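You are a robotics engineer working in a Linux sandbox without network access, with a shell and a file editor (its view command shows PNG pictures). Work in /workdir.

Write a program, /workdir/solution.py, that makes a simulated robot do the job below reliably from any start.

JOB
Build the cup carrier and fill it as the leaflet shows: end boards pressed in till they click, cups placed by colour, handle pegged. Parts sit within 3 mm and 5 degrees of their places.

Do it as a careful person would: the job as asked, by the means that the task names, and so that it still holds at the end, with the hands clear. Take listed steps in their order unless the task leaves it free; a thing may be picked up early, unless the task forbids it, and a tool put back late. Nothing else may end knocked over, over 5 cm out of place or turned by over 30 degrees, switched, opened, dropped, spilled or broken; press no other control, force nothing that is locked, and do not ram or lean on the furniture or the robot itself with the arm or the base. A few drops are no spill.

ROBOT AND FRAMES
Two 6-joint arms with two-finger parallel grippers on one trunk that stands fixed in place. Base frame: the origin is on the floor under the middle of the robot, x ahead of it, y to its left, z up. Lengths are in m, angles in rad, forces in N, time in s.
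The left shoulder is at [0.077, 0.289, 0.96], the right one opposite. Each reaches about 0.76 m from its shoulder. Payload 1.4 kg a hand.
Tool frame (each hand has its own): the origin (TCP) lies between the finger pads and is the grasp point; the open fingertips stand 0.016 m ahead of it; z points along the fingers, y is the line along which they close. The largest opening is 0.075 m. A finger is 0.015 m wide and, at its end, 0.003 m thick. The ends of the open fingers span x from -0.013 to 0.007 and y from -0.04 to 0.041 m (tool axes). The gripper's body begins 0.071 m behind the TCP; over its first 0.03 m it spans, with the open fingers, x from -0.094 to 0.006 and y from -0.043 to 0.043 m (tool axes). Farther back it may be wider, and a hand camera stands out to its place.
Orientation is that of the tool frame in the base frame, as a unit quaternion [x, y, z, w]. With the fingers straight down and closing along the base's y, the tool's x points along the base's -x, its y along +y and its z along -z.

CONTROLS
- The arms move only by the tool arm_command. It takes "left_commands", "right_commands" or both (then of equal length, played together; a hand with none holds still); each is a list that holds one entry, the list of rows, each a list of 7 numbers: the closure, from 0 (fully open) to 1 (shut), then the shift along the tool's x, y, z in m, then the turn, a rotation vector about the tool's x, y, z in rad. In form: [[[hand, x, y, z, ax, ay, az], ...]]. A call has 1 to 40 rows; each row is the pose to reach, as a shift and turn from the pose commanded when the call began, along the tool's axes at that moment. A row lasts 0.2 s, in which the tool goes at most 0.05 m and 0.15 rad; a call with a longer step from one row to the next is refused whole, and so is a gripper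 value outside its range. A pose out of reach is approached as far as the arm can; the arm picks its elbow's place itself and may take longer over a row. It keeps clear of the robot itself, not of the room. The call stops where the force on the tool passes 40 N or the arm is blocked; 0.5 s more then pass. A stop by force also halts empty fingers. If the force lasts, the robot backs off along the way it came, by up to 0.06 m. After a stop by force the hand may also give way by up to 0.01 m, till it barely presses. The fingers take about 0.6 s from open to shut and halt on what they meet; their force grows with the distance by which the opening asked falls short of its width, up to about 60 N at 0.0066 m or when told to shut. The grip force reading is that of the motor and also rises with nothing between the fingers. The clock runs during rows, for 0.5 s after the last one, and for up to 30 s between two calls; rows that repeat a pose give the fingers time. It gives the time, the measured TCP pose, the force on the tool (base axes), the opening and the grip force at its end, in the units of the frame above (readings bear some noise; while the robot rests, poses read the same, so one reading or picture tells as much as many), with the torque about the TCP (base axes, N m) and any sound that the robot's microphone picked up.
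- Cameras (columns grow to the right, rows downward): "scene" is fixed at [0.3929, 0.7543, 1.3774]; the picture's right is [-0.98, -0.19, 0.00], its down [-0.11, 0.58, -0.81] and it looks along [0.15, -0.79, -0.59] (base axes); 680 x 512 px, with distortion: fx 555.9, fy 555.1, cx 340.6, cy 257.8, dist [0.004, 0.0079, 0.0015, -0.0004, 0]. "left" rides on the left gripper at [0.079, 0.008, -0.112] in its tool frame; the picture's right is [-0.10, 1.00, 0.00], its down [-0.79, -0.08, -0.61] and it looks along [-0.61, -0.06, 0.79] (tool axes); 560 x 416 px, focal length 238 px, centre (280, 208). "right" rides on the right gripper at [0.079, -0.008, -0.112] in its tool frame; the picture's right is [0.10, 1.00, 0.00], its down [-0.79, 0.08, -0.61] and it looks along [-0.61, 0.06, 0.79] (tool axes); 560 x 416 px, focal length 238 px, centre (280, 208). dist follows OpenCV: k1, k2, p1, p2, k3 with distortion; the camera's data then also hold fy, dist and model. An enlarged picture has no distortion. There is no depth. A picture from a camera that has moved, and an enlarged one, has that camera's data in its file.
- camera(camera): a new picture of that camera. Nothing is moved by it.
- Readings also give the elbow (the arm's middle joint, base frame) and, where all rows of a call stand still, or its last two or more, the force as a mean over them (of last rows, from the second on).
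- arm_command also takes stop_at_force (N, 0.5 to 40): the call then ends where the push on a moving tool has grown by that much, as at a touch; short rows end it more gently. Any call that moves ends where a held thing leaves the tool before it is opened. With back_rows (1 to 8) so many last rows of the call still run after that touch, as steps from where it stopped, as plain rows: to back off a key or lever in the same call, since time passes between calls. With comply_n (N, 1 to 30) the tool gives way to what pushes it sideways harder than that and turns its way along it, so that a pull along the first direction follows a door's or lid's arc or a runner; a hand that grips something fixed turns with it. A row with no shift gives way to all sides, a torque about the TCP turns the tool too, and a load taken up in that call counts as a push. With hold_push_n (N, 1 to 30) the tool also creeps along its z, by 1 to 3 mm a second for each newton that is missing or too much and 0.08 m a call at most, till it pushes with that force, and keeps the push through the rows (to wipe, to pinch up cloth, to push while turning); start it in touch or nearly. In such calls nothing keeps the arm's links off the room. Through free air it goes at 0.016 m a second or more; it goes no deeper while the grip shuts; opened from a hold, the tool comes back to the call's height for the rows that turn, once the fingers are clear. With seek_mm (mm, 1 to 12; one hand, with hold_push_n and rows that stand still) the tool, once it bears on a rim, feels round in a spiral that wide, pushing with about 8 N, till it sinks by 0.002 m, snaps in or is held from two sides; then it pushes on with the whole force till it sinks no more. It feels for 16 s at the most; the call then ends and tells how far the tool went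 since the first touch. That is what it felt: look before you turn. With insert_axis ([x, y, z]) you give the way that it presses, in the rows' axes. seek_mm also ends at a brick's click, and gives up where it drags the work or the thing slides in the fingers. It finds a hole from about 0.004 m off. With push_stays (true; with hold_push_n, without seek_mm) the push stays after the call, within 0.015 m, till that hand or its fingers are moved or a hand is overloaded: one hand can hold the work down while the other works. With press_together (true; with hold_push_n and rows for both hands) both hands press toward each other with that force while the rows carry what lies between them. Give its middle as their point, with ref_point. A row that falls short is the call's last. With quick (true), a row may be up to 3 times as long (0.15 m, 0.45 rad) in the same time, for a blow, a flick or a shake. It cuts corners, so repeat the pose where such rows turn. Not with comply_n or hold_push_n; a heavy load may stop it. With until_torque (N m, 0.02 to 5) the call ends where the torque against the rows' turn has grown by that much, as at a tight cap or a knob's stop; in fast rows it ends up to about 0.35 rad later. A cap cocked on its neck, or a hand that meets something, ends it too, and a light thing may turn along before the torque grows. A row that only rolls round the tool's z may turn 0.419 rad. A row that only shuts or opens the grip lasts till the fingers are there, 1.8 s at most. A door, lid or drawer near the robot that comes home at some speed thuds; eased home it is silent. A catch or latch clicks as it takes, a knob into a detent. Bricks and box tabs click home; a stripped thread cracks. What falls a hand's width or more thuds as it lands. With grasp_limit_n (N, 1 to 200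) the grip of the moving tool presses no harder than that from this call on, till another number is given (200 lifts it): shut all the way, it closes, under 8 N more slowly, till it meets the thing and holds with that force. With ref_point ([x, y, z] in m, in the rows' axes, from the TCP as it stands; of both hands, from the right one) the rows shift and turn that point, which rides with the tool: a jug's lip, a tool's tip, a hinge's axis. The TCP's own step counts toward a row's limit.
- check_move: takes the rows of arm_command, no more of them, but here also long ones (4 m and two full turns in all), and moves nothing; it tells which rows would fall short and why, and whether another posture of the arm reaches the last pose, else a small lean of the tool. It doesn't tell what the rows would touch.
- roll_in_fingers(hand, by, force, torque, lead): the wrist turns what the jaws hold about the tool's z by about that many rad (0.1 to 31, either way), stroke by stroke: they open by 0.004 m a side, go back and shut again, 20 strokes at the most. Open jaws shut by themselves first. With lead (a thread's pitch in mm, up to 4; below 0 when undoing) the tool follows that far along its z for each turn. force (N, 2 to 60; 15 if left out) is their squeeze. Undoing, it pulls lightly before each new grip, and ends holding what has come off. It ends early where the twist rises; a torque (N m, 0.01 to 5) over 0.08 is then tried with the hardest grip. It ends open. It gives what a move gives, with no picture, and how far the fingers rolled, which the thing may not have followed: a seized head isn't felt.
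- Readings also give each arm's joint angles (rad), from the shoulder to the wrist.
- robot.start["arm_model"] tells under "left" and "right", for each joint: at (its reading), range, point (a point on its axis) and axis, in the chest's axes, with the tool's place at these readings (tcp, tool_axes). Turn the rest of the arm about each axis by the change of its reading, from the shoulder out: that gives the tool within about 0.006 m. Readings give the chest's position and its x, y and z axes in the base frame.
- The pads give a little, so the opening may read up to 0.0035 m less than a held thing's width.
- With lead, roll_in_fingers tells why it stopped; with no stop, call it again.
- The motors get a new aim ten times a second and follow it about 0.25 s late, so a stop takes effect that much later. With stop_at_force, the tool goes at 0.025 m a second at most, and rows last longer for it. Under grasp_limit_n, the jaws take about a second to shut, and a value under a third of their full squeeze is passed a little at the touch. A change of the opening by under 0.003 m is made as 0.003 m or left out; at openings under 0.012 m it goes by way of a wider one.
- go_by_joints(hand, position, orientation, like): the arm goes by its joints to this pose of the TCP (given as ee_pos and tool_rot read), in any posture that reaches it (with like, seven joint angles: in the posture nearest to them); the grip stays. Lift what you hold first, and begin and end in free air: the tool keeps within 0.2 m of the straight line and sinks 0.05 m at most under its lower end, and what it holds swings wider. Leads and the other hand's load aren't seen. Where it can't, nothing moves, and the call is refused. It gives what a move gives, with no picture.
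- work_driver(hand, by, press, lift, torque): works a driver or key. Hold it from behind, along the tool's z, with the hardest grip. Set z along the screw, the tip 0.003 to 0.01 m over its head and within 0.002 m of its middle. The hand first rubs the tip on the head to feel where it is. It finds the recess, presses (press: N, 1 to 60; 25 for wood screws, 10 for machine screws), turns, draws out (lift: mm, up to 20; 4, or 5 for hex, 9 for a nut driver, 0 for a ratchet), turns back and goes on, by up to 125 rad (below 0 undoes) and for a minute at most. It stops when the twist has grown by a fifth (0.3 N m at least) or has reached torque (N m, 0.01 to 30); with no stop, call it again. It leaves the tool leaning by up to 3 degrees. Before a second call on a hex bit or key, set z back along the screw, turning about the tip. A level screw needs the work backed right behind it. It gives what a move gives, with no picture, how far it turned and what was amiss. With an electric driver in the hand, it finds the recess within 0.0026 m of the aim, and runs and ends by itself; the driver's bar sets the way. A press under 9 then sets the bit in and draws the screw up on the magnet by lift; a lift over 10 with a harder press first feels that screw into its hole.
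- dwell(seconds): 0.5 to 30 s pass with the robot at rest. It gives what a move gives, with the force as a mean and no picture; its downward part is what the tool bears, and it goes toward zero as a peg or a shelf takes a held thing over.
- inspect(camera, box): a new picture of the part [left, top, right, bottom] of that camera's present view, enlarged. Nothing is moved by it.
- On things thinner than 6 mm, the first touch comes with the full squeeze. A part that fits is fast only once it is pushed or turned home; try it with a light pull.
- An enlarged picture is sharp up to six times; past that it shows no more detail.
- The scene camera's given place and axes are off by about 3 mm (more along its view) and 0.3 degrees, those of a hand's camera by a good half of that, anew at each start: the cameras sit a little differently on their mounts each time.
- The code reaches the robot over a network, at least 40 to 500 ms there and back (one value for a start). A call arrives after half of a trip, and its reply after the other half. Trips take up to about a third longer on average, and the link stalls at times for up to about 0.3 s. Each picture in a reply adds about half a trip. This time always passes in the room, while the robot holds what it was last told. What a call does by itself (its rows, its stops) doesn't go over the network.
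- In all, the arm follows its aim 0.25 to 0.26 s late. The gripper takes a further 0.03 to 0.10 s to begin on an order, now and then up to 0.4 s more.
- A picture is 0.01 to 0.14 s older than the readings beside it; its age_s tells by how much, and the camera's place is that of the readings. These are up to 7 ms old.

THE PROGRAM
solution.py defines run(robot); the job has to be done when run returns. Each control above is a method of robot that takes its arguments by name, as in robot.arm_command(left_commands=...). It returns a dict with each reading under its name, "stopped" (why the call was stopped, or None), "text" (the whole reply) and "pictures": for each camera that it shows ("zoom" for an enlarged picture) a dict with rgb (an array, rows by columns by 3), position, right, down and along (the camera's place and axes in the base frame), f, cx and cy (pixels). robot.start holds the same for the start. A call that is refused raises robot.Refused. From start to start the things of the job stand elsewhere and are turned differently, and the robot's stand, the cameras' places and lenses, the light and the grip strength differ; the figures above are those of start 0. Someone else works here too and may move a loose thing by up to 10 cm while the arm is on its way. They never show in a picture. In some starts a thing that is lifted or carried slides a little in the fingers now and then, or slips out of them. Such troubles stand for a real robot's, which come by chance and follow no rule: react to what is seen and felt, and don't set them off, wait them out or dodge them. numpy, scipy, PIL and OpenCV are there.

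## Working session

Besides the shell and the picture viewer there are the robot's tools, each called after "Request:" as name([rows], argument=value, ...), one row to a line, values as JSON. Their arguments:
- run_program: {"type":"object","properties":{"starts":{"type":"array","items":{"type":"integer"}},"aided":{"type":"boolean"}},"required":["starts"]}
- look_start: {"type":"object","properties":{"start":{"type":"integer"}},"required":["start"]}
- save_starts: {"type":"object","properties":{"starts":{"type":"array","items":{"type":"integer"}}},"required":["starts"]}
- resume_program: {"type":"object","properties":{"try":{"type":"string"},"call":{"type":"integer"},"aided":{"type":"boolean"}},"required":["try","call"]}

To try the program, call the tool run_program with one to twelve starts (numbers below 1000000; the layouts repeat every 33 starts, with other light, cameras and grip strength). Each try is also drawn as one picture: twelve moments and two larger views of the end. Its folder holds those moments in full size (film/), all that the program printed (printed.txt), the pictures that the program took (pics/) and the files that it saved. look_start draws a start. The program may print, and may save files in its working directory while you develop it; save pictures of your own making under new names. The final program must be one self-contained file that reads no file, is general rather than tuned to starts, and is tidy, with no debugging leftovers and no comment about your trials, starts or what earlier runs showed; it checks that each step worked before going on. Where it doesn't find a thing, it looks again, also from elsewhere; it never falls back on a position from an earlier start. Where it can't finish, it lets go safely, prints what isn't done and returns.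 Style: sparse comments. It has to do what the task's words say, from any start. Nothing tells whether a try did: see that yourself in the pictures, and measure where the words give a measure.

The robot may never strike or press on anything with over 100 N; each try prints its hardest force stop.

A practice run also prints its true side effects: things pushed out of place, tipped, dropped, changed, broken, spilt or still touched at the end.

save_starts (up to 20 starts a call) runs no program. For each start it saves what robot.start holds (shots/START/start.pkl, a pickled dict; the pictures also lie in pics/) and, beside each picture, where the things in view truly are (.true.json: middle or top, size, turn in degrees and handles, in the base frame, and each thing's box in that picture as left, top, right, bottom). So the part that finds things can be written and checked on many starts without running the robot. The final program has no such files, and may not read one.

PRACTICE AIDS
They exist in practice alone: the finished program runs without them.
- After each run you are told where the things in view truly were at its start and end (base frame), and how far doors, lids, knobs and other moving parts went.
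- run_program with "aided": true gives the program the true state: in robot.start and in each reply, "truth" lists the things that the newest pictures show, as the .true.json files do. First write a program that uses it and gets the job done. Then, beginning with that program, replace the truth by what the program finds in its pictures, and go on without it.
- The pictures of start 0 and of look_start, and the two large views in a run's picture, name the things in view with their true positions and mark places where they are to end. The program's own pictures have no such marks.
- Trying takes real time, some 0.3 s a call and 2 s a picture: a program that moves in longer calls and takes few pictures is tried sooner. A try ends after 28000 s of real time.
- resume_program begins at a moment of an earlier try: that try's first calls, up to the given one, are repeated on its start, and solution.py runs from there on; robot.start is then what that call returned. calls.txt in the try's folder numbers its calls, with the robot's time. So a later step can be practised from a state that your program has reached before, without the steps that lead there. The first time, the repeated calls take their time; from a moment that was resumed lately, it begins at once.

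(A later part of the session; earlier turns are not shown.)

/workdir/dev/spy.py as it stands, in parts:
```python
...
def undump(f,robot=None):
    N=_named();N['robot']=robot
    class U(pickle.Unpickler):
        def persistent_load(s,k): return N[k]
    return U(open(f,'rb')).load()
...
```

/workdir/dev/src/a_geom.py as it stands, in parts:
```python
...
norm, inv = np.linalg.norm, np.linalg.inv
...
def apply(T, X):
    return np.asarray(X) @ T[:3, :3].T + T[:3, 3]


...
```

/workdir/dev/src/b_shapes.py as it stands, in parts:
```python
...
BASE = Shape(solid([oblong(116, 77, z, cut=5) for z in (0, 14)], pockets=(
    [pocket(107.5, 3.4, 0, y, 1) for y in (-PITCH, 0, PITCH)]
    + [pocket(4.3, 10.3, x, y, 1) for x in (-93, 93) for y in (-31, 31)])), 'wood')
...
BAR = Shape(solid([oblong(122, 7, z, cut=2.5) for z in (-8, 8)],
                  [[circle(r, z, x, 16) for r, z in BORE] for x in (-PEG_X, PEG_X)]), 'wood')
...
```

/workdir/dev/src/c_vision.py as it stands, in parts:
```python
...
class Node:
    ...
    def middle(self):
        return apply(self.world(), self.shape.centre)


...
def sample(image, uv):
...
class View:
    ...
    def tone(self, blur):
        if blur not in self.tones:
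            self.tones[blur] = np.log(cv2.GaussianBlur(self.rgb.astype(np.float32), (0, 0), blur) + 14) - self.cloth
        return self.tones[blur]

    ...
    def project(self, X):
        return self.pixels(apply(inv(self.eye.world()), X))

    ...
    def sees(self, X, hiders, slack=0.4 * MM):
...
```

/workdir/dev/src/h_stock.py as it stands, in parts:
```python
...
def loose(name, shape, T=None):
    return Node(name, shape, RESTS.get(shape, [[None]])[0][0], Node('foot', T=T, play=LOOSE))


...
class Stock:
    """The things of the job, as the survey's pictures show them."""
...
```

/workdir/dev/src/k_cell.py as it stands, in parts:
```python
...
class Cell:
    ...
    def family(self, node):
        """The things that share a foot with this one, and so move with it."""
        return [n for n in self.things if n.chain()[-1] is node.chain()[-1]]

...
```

```bash
cd /workdir/dev; export OMP_NUM_THREADS=1; ls ../runs/034_start80 | sed 's/[0-9]\+//' | sort | uniq -c; cat > t121.py <<'E'
from dbg import *
import glob,sys
def dips(views,bar,known):
    out=[]
    T=bar.parent.T
    for view,end in itertools.product(views,(-1,1)):
        X=apply(T,np.linspace([end*0.085,0,0.015],[end*0.13,0,0.015],46))
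        if view.sees(X,known).all():
            light=sample(view.tone(0.7),view.project(X)).mean(-1)
            rise=np.minimum(np.maximum.accumulate(light),np.maximum.accumulate(light[::-1])[::-1])-light
            px=norm(view.project(X[0:1])-view.project(X[-1:]))/45
            out.append((round(float(rise[10:35].max()),2),round(float(px),1)))
    return out
for f in sorted(glob.glob('../runs/*/find*.pkl')):
    try: views,family,known=undump(f)
    except Exception as e: continue
    if family[0].shape is BAR and len(family)==1: print(f[8:],round(family[0].middle()[2],4),dips(views,family[0],known))
for f in sorted(glob.glob('../surveys/*.pkl')):
    views,T=undump(f)
    S=Stock(views,loose('base',BASE,T))
    print(f,round(S.bar.middle()[2],4),sorted(dips(views,S.bar,[n for n in S.things if n is not S.bar]))[::-1],flush=True)
E
python t121.py 2>&1 | grep -v '^  \.' | cut -c1-220
```

```text
      1 calls.txt
      1 film
      1 film.png
      1 log.txt
      1 moves.pkl
      1 printed.txt
      1 solution.py
      1 truth.pkl
040_start129/find0040.pkl 0.738 [(1.23, 0.9)]
040_start129/find0048.pkl 0.738 [(1.21, 0.9)]
040_start129/find0056.pkl 0.738 [(1.18, 0.8)]
040_start129/find0064.pkl 0.738 [(0.91, 0.8)]
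040_start129/find0617.pkl 0.738 [(0.99, 1.5)]
040_start129/find0674.pkl 0.738 [(0.93, 1.3)]
043_start122/find0072.pkl 0.738 []
043_start122/find0074.pkl 0.738 [(0.51, 0.4)]
043_start123/find0040.pkl 0.738 [(1.78, 1.3), (0.36, 0.2)]
043_start123/find0527.pkl 0.738 [(1.45, 1.5), (0.25, 0.4)]
043_start123/find0535.pkl 0.738 [(1.49, 1.4), (0.32, 0.4)]
043_start124/find0040.pkl 0.738 [(1.59, 1.4), (0.35, 0.4)]
043_start124/find0048.pkl 0.738 [(1.79, 1.2)]
043_start124/find0056.pkl 0.738 [(1.59, 1.2)]
043_start125/find0040.pkl 0.738 [(1.38, 1.3)]
043_start125/find0617.pkl 0.738 [(1.81, 1.3)]
043_start125/find0625.pkl 0.738 [(1.71, 1.6)]
043_start125/find0653.pkl 0.738 [(1.89, 1.6)]
043_start128/find0040.pkl 0.738 [(1.5, 1.4)]
043_start128/find0611.pkl 0.738 [(1.19, 1.6)]
043_start130/find0040.pkl 0.738 [(1.1, 1.5)]
043_start131/find0040.pkl 0.738 [(1.84, 1.2)]
043_start132/find0040.pkl 0.738 [(0.0, 0.3)]
043_start132/find0408.pkl 0.738 [(0.28, 0.3), (1.3, 1.1)]
043_start133/find0040.pkl 0.737 [(1.0, 1.5)]
043_start133/find0042.pkl 0.737 [(1.15, 1.5), (0.23, 0.5)]
043_start133/find0636.pkl 0.737 [(0.85, 0.6)]
043_start133/find0638.pkl 0.737 [(0.98, 0.6), (0.24, 0.5)]
043_start133/find0706.pkl 0.738 [(0.99, 0.7)]
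../surveys/66.pkl 0.738 [(1.04, 0.7), (0.97, 0.6), (0.68, 1.1), (0.65, 0.5), (0.51, 0.5), (0.49, 0.5), (0.36, 0.2), (0.35, 0.3), (0.0, 0.1)]
../surveys/73.pkl 0.738 [(0.83, 0.6), (0.78, 0.5), (0.65, 0.5), (0.44, 0.4), (0.39, 0.3), (0.37, 0.4), (0.3, 0.3), (0.25, 0.3), (0.19, 0.3), (0.17, 0.2), (0.16, 0.2), (0.12, 0.3), (0.11, 0.2), (0.08, 0.4), (0.07, 0.2), (
../surveys/78.pkl 0.738 [(1.33, 0.6), (1.24, 0.7), (1.18, 0.6), (1.16, 0.7), (1.15, 0.7), (1.14, 0.9), (1.14, 0.5), (1.03, 0.5), (0.94, 0.7), (0.93, 0.4), (0.91, 0.5), (0.82, 0.5), (0.81, 0.6), (0.79, 0.7), (0.78, 0.5), 
../surveys/79.pkl 0.738 [(1.04, 0.6), (0.92, 0.6), (0.84, 0.7), (0.76, 0.5), (0.73, 0.9), (0.73, 0.5), (0.62, 0.5), (0.62, 0.5), (0.59, 0.4), (0.58, 0.4), (0.54, 0.5), (0.51, 0.6), (0.49, 0.4), (0.48, 0.4), (0.46, 0.5), 
../surveys/80.pkl 0.738 [(0.68, 0.6), (0.63, 0.9), (0.62, 0.5), (0.56, 0.7), (0.53, 0.7), (0.47, 0.7), (0.38, 0.4), (0.37, 0.5), (0.36, 0.5), (0.3, 0.5), (0.3, 0.4), (0.27, 0.5), (0.19, 0.5), (0.14, 0.3)]
../surveys/81.pkl 0.738 [(1.1, 0.9), (0.99, 0.5), (0.92, 0.6), (0.78, 0.7), (0.65, 0.4), (0.5, 0.4), (0.46, 0.3), (0.46, 0.3), (0.35, 0.5), (0.32, 0.4), (0.3, 0.5), (0.26, 0.4), (0.21, 0.4), (0.12, 0.5), (0.04, 0.2)]
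../surveys/82.pkl 0.738 [(1.28, 0.7), (0.86, 0.5), (0.81, 0.7), (0.8, 0.6), (0.62, 0.8), (0.61, 0.7), (0.6, 0.5), (0.51, 0.4), (0.5, 0.5), (0.41, 0.4), (0.41, 0.4), (0.34, 0.3), (0.32, 0.4), (0.26, 0.3), (0.19, 0.4), (0.
../surveys/83.pkl 0.738 [(0.78, 0.7), (0.45, 0.6), (0.44, 0.5), (0.42, 0.4), (0.41, 0.5), (0.39, 0.4), (0.38, 0.5), (0.24, 0.6), (0.19, 0.3), (0.08, 0.3)]
../surveys/84.pkl 0.738 [(0.75, 0.7), (0.67, 0.5), (0.67, 0.5), (0.66, 0.6), (0.61, 0.7), (0.53, 0.5), (0.45, 0.4), (0.44, 0.5), (0.42, 0.4), (0.4, 0.5), (0.39, 0.5), (0.32, 0.4), (0.18, 0.3), (0.11, 0.2), (0.01, 0.2)]
../surveys/85.pkl 0.738 [(0.89, 0.6), (0.79, 0.5), (0.72, 0.6), (0.71, 0.6), (0.68, 0.6), (0.57, 0.6), (0.56, 0.5), (0.53, 0.5), (0.53, 0.5), (0.51, 0.4), (0.4, 0.4), (0.39, 0.6), (0.36, 0.5), (0.3, 0.3), (0.29, 0.4), (0
../surveys/86.pkl 0.738 [(1.28, 0.8), (0.95, 0.6), (0.77, 0.5), (0.75, 0.7), (0.65, 0.5), (0.63, 0.9), (0.6, 0.6), (0.58, 0.7), (0.57, 0.6), (0.55, 0.6), (0.51, 0.5), (0.5, 0.4), (0.45, 0.6), (0.35, 0.5), (0.29, 0.4), (0
../surveys/87.pkl 0.738 [(1.05, 0.8), (0.54, 0.5), (0.47, 0.8), (0.43, 0.6), (0.41, 0.5), (0.4, 0.5), (0.4, 0.4), (0.37, 0.4), (0.36, 0.5), (0.32, 0.4), (0.3, 0.6), (0.27, 0.4), (0.27, 0.4), (0.26, 0.4), (0.2, 0.4), (0.1
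../surveys/90.pkl 0.738 [(0.48, 0.6), (0.44, 0.6), (0.38, 0.5), (0.36, 0.7), (0.34, 0.5), (0.32, 0.5), (0.28, 0.5), (0.27, 0.4), (0.24, 0.6), (0.24, 0.5), (0.24, 0.4), (0.23, 0.4), (0.22, 0.4), (0.18, 0.4), (0.17, 0.3), 
../surveys/96.pkl 0.738 [(0.8, 1.0), (0.6, 0.5), (0.56, 0.5), (0.44, 0.8), (0.33, 0.4), (0.25, 0.3), (0.19, 0.3), (0.18, 0.3), (0.09, 0.4), (0.07, 0.2), (0.02, 0.4), (0.0, 0.1), (0.0, 0.1)]
../surveys/97.pkl 0.738 [(1.4, 0.9), (1.05, 0.9), (0.95, 0.7), (0.8, 1.1), (0.72, 0.5), (0.68, 0.6), (0.68, 0.5), (0.51, 0.6), (0.4, 0.5), (0.39, 0.4), (0.36, 0.4), (0.26, 0.6), (0.21, 0.4)]
```

```bash
cd /workdir/runs; for s in 122 124; do grep -B7 -A6 "UPSET the left arm was stopped" 043_start$s/log.txt | cut -c1-230; echo; done; for s in 122 123 124 125 126 127 128 130 131 132 133 134; do echo $s $(grep -c "SITS" 043_start$s/log.txt) $(grep -c "shaken" 043_start$s/log.txt) $(grep -c reconsidered 043_start$s/log.txt) $(grep -c "again " 043_start$s/log.txt) $(grep -c handover 043_start$s/log.txt) $(grep -c "dragged" 043_start$s/log.txt); done
```

```text
532 914s at [-2.3 -0.7 -1.5  0.1 -0.4  0.1]
533 917s shut 0.0482 [ 0.9 -0.6  2.1 -0.   0.2  0.1]
534 919s travel left [0, 1, 0]
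535 924s travel right [1, 2, 3]
538 933s watch 1.9 185 [ 0.1493 -0.1967 -0.1703]
538 933s travel left [5, 2, 5]
540 943s    reply left left hand out of reach, approached as far as the arm can: row 21 (row 21: joint 4 at its end (1 is at the shoulder); short by 0.03 m and 0.087 rad)
540 943s UPSET the left arm was stopped: joint 4 at its end (1 is at the shoulder)
540 943s checkpoint
540 943s PLAN white cup right True 2.2 [ -3.2   0.   73.    0.  168.    0. ] None 0.01386752594049727 [ 0.8481  0.7021  1.4983  0.7361  1.4883 -0.4635]
540 943s travel right [0, 1, 0]
541 946s watch 1.9 185 [ 0.1493 -0.1967 -0.1703]
541 946s travel left [0, 2, 2]
546 954s look [2.2, 2.3] [0.77, 0.8] 27 [ 1.2  0.4  0.1  0.3  0.5 -0. ] [ 1.6 -0.1  1.4 -0.5  1.   0.4] [1.16, 1.14, 1.16] 0.76 [0.75, 0.78]

392 681s look [3.4] [0.8] 1 [ 0.3 -0.2  0.8  0.  -0.3 -0. ] [1.18, 1.18, 1.18] 0.77 [0.77]
393 684s at [-0.2 -1.1 -0.6  0.1 -0.3 -0.2]
394 686s shut 0.0473 [ 1.9 -1.1  2.8  0.1  0.1 -0. ]
395 688s travel right [2, 2, 5]
398 702s watch 1.9 212 [ 0.1393 -0.2343 -0.1253]
398 702s travel left [5, 2, 5]
400 712s    reply left left hand out of reach, approached as far as the arm can: row 19 (row 19: joint 4 at its end (1 is at the shoulder); short by 0.014 m and 0.087 rad)
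400 712s UPSET the left arm was stopped: joint 4 at its end (1 is at the shoulder)
400 712s checkpoint
400 712s PLAN blue cup right True 2.8 [ -2.2   0.   72.    0.  180.    0. ] None 0.014018770743551089 [ 0.8358  0.8295  1.314   1.0278  1.5941 -0.7983]
400 712s travel right [0, 2, 1]
402 716s watch 1.8 212 [ 0.1393 -0.2343 -0.1253]
402 716s travel left [0, 2, 3]
407 725s look [2.3, 2.1] [0.78, 0.81] 31 [ 1.3 -0.2 -0.3  0.1  0.5  0.1] [ 3.6 -0.7  1.8  0.1  1.1 -0. ] [0.9, 1.13, 1.13] 0.67 [0.68, 0.65]

122 19 7 1 105 0 2
123 21 12 0 105 0 4
124 21 8 0 78 0 2
125 18 17 0 66 0 4
126 19 15 0 85 0 4
127 28 12 2 128 0 6
128 23 7 2 141 0 2
130 20 10 0 64 0 2
131 21 14 0 114 0 0
132 28 11 4 293 0 2
133 23 12 1 104 3 6
134 21 18 2 63 0 6
```

```bash
cd /workdir/runs; grep -E "PLAN|UPSET|SITS|SALV|handover|rake [0-9]" 043_start127/log.txt | cut -c1-100; grep review 043_start127/log.txt | sed 's/.*end board/end board/' | cut -c1-260
```

```text
32 27s PLAN long slat left True 3.2 [  0.8   0.   44.    0.  180.    0. ] 0.013729866917131068 0.020
62 104s SITS long slat 0.0006317665521074852
79 140s PLAN long slat left True 3.6 [  0.8   0.   44.    0.  180.    0. ] 0.012960930416075378 0.02
109 191s SITS long slat 0.0008929651683908848
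109 191s PLAN long slat left True 3.6 [  0.8   0.   44.    0.  180.    0. ] 0.013641521675985676 0.0
142 250s SITS long slat 0.00103655524460911
142 250s PLAN cross slat left True 4.8 [ 26.5   0.   43.5   0.  175.    0. ] 0.013013839705515102 0.
178 314s SITS cross slat 0.0018332712819001027
178 314s PLAN cross slat left False 7.5 [ 58.8   0.   38.    0.  180.    0. ] 0.007900605508352834 0
200 349s PLAN cross slat left True 3.0 [-31.7   0.   38.2   0.  162.    0. ] 0.03 0.0113478257081910
236 407s SITS cross slat 0.001397131482332185
236 407s PLAN end board left True 3.1 [  -0.    -2.5  119.9 -122.   122.    10.7] 0.0194634577201426
283 498s SITS end board 0.000899301790151452
283 498s PLAN end board left True 0.4 [ -2.8   0.  112.7   0.  172.    0. ] 0.03 0.03 [ 0.4582  0.62
326 566s SITS end board 0.0010546662460342872
344 619s PLAN blue cup right True 3.0 [ -2.2   0.   72.    0.  180.    0. ] 0.03 0.0140069178056829 
394 703s SITS blue cup 0.0022921430151701945
415 726s SITS blue cup 0.002381502641282003
436 748s SITS blue cup 0.0018578119711094773
464 777s SITS blue cup 0.0020474129777939528
464 777s PLAN blue cup right True 4.0 [ -4.5   0.   72.9   0.  146.    0. ] 0.03 0.01029896529976158
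499 840s SITS blue cup 0.0021806610159085093
514 856s SITS blue cup 0.0018236757877267084
525 868s SITS blue cup 0.001797992953498747
538 883s SITS blue cup 0.001986895484881575
538 883s PLAN green cup right True 5.6 [ -2.2   0.   72.    0.  180.    0. ] 0.03 0.0057617374897319
568 935s SITS green cup 0.0012854678043974868
568 935s PLAN green cup left True 6.1 [ -4.5   0.   72.9   0.  146.    0. ] 0.01893815508887782 0.00
613 1013s SITS green cup 0.001074602589671647
613 1013s PLAN white cup right True 2.3 [ -3.2   0.   73.    0.  168.    0. ] 0.03 0.013756766039106
618 1034s UPSET the white cup is not where it was
619 1034s PLAN white cup right True 2.3 [ -3.2   0.   73.    0.  168.    0. ] 0.03 0.013756766039106
661 1099s SITS white cup 0.0009987702402714954
661 1099s PLAN white cup right False 7.5 [  -1.3    0.    72.7   -0.  -168.    -0. ] 0.0115132477444
681 1138s PLAN white cup right True 3.9 [ -3.2   0.   73.    0.  168.    0. ] 0.02927762557458506 0.
718 1193s SITS white cup 0.0011712061207450333
758 1269s SITS blue cup 0.0012327413206942666
785 1317s SITS green cup 0.0014223860740440776
844 1436s SITS blue cup 0.0009671853728555607
875 1489s SITS white cup 0.0012249390015204077
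889 1531s PLAN handle bar right True 7.7 [-108.8    0.    10.5  180.    -0.     0. ] 0.0101377601185
937 1623s SITS handle bar 0.0019925944388745976
937 1623s PLAN peg right True 6.8 [-10.8   0.   22.8   0.  112.    0. ] 0.020941942940063463 0.00887
971 1679s SITS peg 0.018224309687761227
1010 1740s SITS peg 0.0003572182776307413
1010 1740s PLAN peg right False 9.4 [ 11.5   0.   19.5  -0.  -90.   -0. ] 0.02229999997096077 0.0222
1030 1779s PLAN peg left True 6.5 [   9.5    0.    25.5   -0.  -122.    -0. ] 0.019274348746438186 0
1067 1850s SITS peg 0.019035072782386423
1101 1915s SITS peg 0.000764483754866436
end board', 0.4), ('green cup', 2.0), ('green cup', 1.6), ('blue cup', 2.2), ('blue cup', 1.5), ('white cup', 0.7), ('white cup', 0.9)]
end board', 0.9), ('green cup', 2.2), ('green cup', 1.4), ('blue cup', 1.0), ('blue cup', 1.7), ('white cup', 0.8), ('white cup', 1.2)]
end board', 1.1), ('green cup', 1.7), ('green cup', 1.6), ('blue cup', 0.9), ('blue cup', 1.6), ('white cup', 0.7), ('white cup', 1.3)]
end board', 0.7), ('green cup', 1.4), ('green cup', 1.4), ('blue cup', 1.8), ('blue cup', 2.2), ('white cup', 0.5), ('white cup', 1.9)]
end board', 0.8), ('green cup', 1.4), ('green cup', 1.5), ('blue cup', 1.8), ('blue cup', 1.4), ('white cup', 0.7), ('white cup', 1.9)]
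end board', 1.1), ('green cup', 1.3), ('green cup', 1.0), ('blue cup', 1.4), ('blue cup', 3.0), ('white cup', 0.3), ('white cup', 1.1)]
end board', 0.3), ('green cup', 0.7), ('green cup', 0.9), ('blue cup', 1.5), ('blue cup', 1.3), ('white cup', 0.5), ('white cup', 1.0), ('handle bar', 1.5), ('peg', 0.6), ('peg', 0.2)]
```

```bash
cd /workdir; ls dev/src; wc -l dev/src/*; du -sh runs
```

```text
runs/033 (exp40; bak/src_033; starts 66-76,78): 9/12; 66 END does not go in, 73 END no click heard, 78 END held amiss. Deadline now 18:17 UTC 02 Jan
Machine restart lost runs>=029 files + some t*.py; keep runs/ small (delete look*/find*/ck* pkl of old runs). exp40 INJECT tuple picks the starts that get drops
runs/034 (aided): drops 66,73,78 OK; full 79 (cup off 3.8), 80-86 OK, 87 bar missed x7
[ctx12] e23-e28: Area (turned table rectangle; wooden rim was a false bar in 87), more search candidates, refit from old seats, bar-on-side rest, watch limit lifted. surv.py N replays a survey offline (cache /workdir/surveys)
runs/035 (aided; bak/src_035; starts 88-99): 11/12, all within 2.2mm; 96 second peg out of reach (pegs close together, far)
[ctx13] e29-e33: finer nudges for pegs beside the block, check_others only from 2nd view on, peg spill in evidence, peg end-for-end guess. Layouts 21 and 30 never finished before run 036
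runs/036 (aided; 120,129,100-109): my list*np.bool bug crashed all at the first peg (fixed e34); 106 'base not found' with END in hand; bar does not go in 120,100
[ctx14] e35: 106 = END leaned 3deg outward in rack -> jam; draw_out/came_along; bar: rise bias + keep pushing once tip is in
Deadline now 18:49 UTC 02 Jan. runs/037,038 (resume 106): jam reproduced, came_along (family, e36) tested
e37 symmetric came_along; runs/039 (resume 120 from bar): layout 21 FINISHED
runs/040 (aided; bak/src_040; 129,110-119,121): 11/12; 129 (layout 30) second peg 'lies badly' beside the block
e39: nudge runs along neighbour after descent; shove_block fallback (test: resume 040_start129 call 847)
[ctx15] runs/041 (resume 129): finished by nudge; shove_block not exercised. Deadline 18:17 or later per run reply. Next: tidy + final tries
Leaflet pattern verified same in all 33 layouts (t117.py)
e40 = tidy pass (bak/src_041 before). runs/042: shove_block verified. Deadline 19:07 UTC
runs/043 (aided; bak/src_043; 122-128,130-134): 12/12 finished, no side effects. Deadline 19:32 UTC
a_geom.py
b_shapes.py
c_vision.py
d_kin.py
e_find.py
f_hand.py
g_survey.py
h_stock.py
i_space.py
j_grasps.py
k_cell.py
l_handling.py
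m_job.py
   114 dev/src/a_geom.py
   156 dev/src/b_shapes.py
   285 dev/src/c_vision.py
    57 dev/src/d_kin.py
   262 dev/src/e_find.py
   200 dev/src/f_hand.py
    76 dev/src/g_survey.py
    77 dev/src/h_stock.py
    80 dev/src/i_space.py
   200 dev/src/j_grasps.py
   284 dev/src/k_cell.py
   504 dev/src/l_handling.py
   589 dev/src/m_job.py
  2884 total
5.9G	runs
```

```bash
cd /workdir/dev; cat src/h_stock.py; cat t119.py; cat t121.py; cat ed.py
```

```text
# ---------------------------------------------------------------- what is on the table

SEEN = 0.45
IN_RACK = np.array([2 * MM, 0.5 * MM, 0, 1.5 * DEG, 0, 0.4 * DEG])

# The ways in which a thing may rest: its pose over its foot, the level that shows best (mm), its period in yaw.
RESTS = {BASE: [(shift(), 14, 180)], STAND: [(shift(), 29, 180)],
         BAR: [(shift(z=8 * MM), 12, 180), (shift(z=7 * MM) @ turn(x=math.pi / 2), 11, 180)],
         PEG: [(shift(z=6.8 * MM) @ turn(y=math.pi / 2), 7, 360), (shift(z=30 * MM), 48, 0)],
         CROSS: [(shift(), 30, 180)], **{shape: [(shift(), 66, 0)] for shape in CUPS.values()}}


def loose(name, shape, T=None):
    return Node(name, shape, RESTS.get(shape, [[None]])[0][0], Node('foot', T=T, play=LOOSE))


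def set_free(node):
    node.parent, node.T = Node('foot', T=node.world(), play=LOOSE), np.eye(4)


def seated(T, parent, play):
    node = Node('seat', T=T, parent=parent, play=play)
    node.seat = T
    return node


def hunt(views, node, known, area):
    """Looks for a loose thing; tells the evidence for the place that it gives it."""
    found = []
    for node.T, level, period in RESTS[node.shape]:
        worth = search(views, node.parent, [node], known, area, level * MM, period * DEG, spread(8, 0, 0, 8))
        found.append((worth - 0.06 * (node.shape is BAR) * len(found), node.T, node.parent.T))
    worth, node.T, node.parent.T = max(found, key=first)
    return worth


def find_leaflet(views, leaflet, known, area):
    best = 0, None
    spots = area.lattice()
    white = overhead(views, ['white'], spots, TABLE + 5 * MM, known)
    cloth = np.maximum(overhead(views, ['cloth'], spots, TABLE, known), 0)
    for yaw in np.arange(-40, 41, 1.5):
        strip = np.zeros((231, 231), np.float32)
        strip[116:126, 10:221] = 1 / 2110
        strip = cv2.warpAffine(strip, cv2.getRotationMatrix2D((115, 115), yaw, 1), strip.shape)
        score = cv2.filter2D(white, -1, strip) + cv2.filter2D(cloth, -1, strip[::-1, ::-1].copy())
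        k = np.unravel_index(score.argmax(), score.shape)
        best = max(best, (score[k], flat(*spots[k], yaw * DEG)), key=first)
    if best[0] > 0:
        leaflet.parent.T = best[1]
        Fit(views, [leaflet], known, {leaflet.parent: spread(10, 0, 0, 3)})
    return best[0]


class Stock:
    """The things of the job, as the survey's pictures show them."""

    def __init__(self, views, base):
        self.table, self.base = find_table(views), base
        self.rack = loose('rack', RACK)
        names = ['long slat'] * 3 + ['cross slat'] * 2 + ['end board'] * 2
        self.plates = [Node(name, shape, parent=seated(shift(0, (k - 3) * 36 * MM, 6 * MM), self.rack.parent, IN_RACK))
                       for k, (name, shape) in enumerate(zip(names, [LONG] * 3 + [CROSS] * 2 + [END] * 2))]
        self.cups = [loose(hue + ' cup', CUPS[hue]) for hue in ('green', 'blue', 'white') for _ in range(2)]
        self.bar, self.stand = loose('handle bar', BAR), loose('peg block', STAND)
        self.leaflet, self.pegs = loose('leaflet', LEAFLET), [loose('peg', PEG) for _ in range(2)]
        self.things, self.all = [base], [base]
        self.enter(search(views, self.rack.parent, self.plates, self.things, self.table, 0.04, 2 * math.pi),
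                   self.rack, *self.plates)
        self.enter(find_leaflet(views, self.leaflet, self.things, self.table), self.leaflet)
        for node in [*self.cups, self.bar, self.stand, *self.pegs]:
            self.enter(hunt(views, node, self.things, self.table), node)

    def enter(self, worth, *nodes):
        spy(nodes[0].name, round(worth, 2), nodes[0].middle())  #DBG
        self.all += nodes
        self.things += nodes if worth > SEEN else ()
from dbg import *
import glob,sys
ims=[]
for f in sys.argv[1:]:
    views,family,known=undump(f)
    node=family[0]
    if node.shape is not BAR: continue
    d=f.rsplit('/',1)[0];job,_=undump(sorted(glob.glob(d+'/ck*.pkl'))[0]);upgrade(job)
    area=job.table.near(node.middle(),0.19);out=[]
    for node.T,level,period in RESTS[BAR]:
        w=search(views,node.parent,[node],known,area,level*MM,period*DEG,spread(8,0,0,8))
        out.append((round(w,2),node.middle().round(3)))
        fit=Fit(views,[node],known+[node],{},FINE[2:])
        v=views[-1];im=draw(v,[node],known+[node],3,fit);uv=v.project(corners(node))*3
        c=uv.mean(0).astype(int);im=np.pad(im,((300,300),(300,300),(0,0)))
        if v.inside(c/3): ims.append(im[c[1]+100:c[1]+500,c[0]:c[0]+600,::-1])
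    print(f[8:],len(views),out)
if ims: cv2.imwrite('v/a.png',np.vstack([np.hstack(ims[i:i+2]) for i in range(0,min(len(ims),8),2)]))
from dbg import *
import glob,sys
def dips(views,bar,known):
    out=[]
    T=bar.parent.T
    for view,end in itertools.product(views,(-1,1)):
        X=apply(T,np.linspace([end*0.085,0,0.015],[end*0.13,0,0.015],46))
        if view.sees(X,known).all():
            light=sample(view.tone(0.7),view.project(X)).mean(-1)
            rise=np.minimum(np.maximum.accumulate(light),np.maximum.accumulate(light[::-1])[::-1])-light
            px=norm(view.project(X[0:1])-view.project(X[-1:]))/45
            out.append((round(float(rise[10:35].max()),2),round(float(px),1)))
    return out
for f in sorted(glob.glob('../runs/*/find*.pkl')):
    try: views,family,known=undump(f)
    except Exception as e: continue
    if family[0].shape is BAR and len(family)==1: print(f[8:],round(family[0].middle()[2],4),dips(views,family[0],known))
for f in sorted(glob.glob('../surveys/*.pkl')):
    views,T=undump(f)
    S=Stock(views,loose('base',BASE,T))
    print(f,round(S.bar.middle()[2],4),sorted(dips(views,S.bar,[n for n in S.things if n is not S.bar]))[::-1],flush=True)
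import sys
def rep(f,a,b,n=1):
    p='/workdir/dev/src/'+f;s=open(p).read()
    assert s.count(a)>=1,(f,a)
    assert n==0 or s.count(a)==n,(f,a,s.count(a))
    open(p,'w').write(s.replace(a,b))
def cut(f,a,z,b):
    "replace from the start of a up to (not including) z; z=None: to the end"
    p='/workdir/dev/src/'+f;s=open(p).read()
    assert s.count(a)==1,(f,a,s.count(a))
    i=s.index(a);j=len(s) if z is None else s.index(z,i+1)
    open(p,'w').write(s[:i]+b+s[j:])
```

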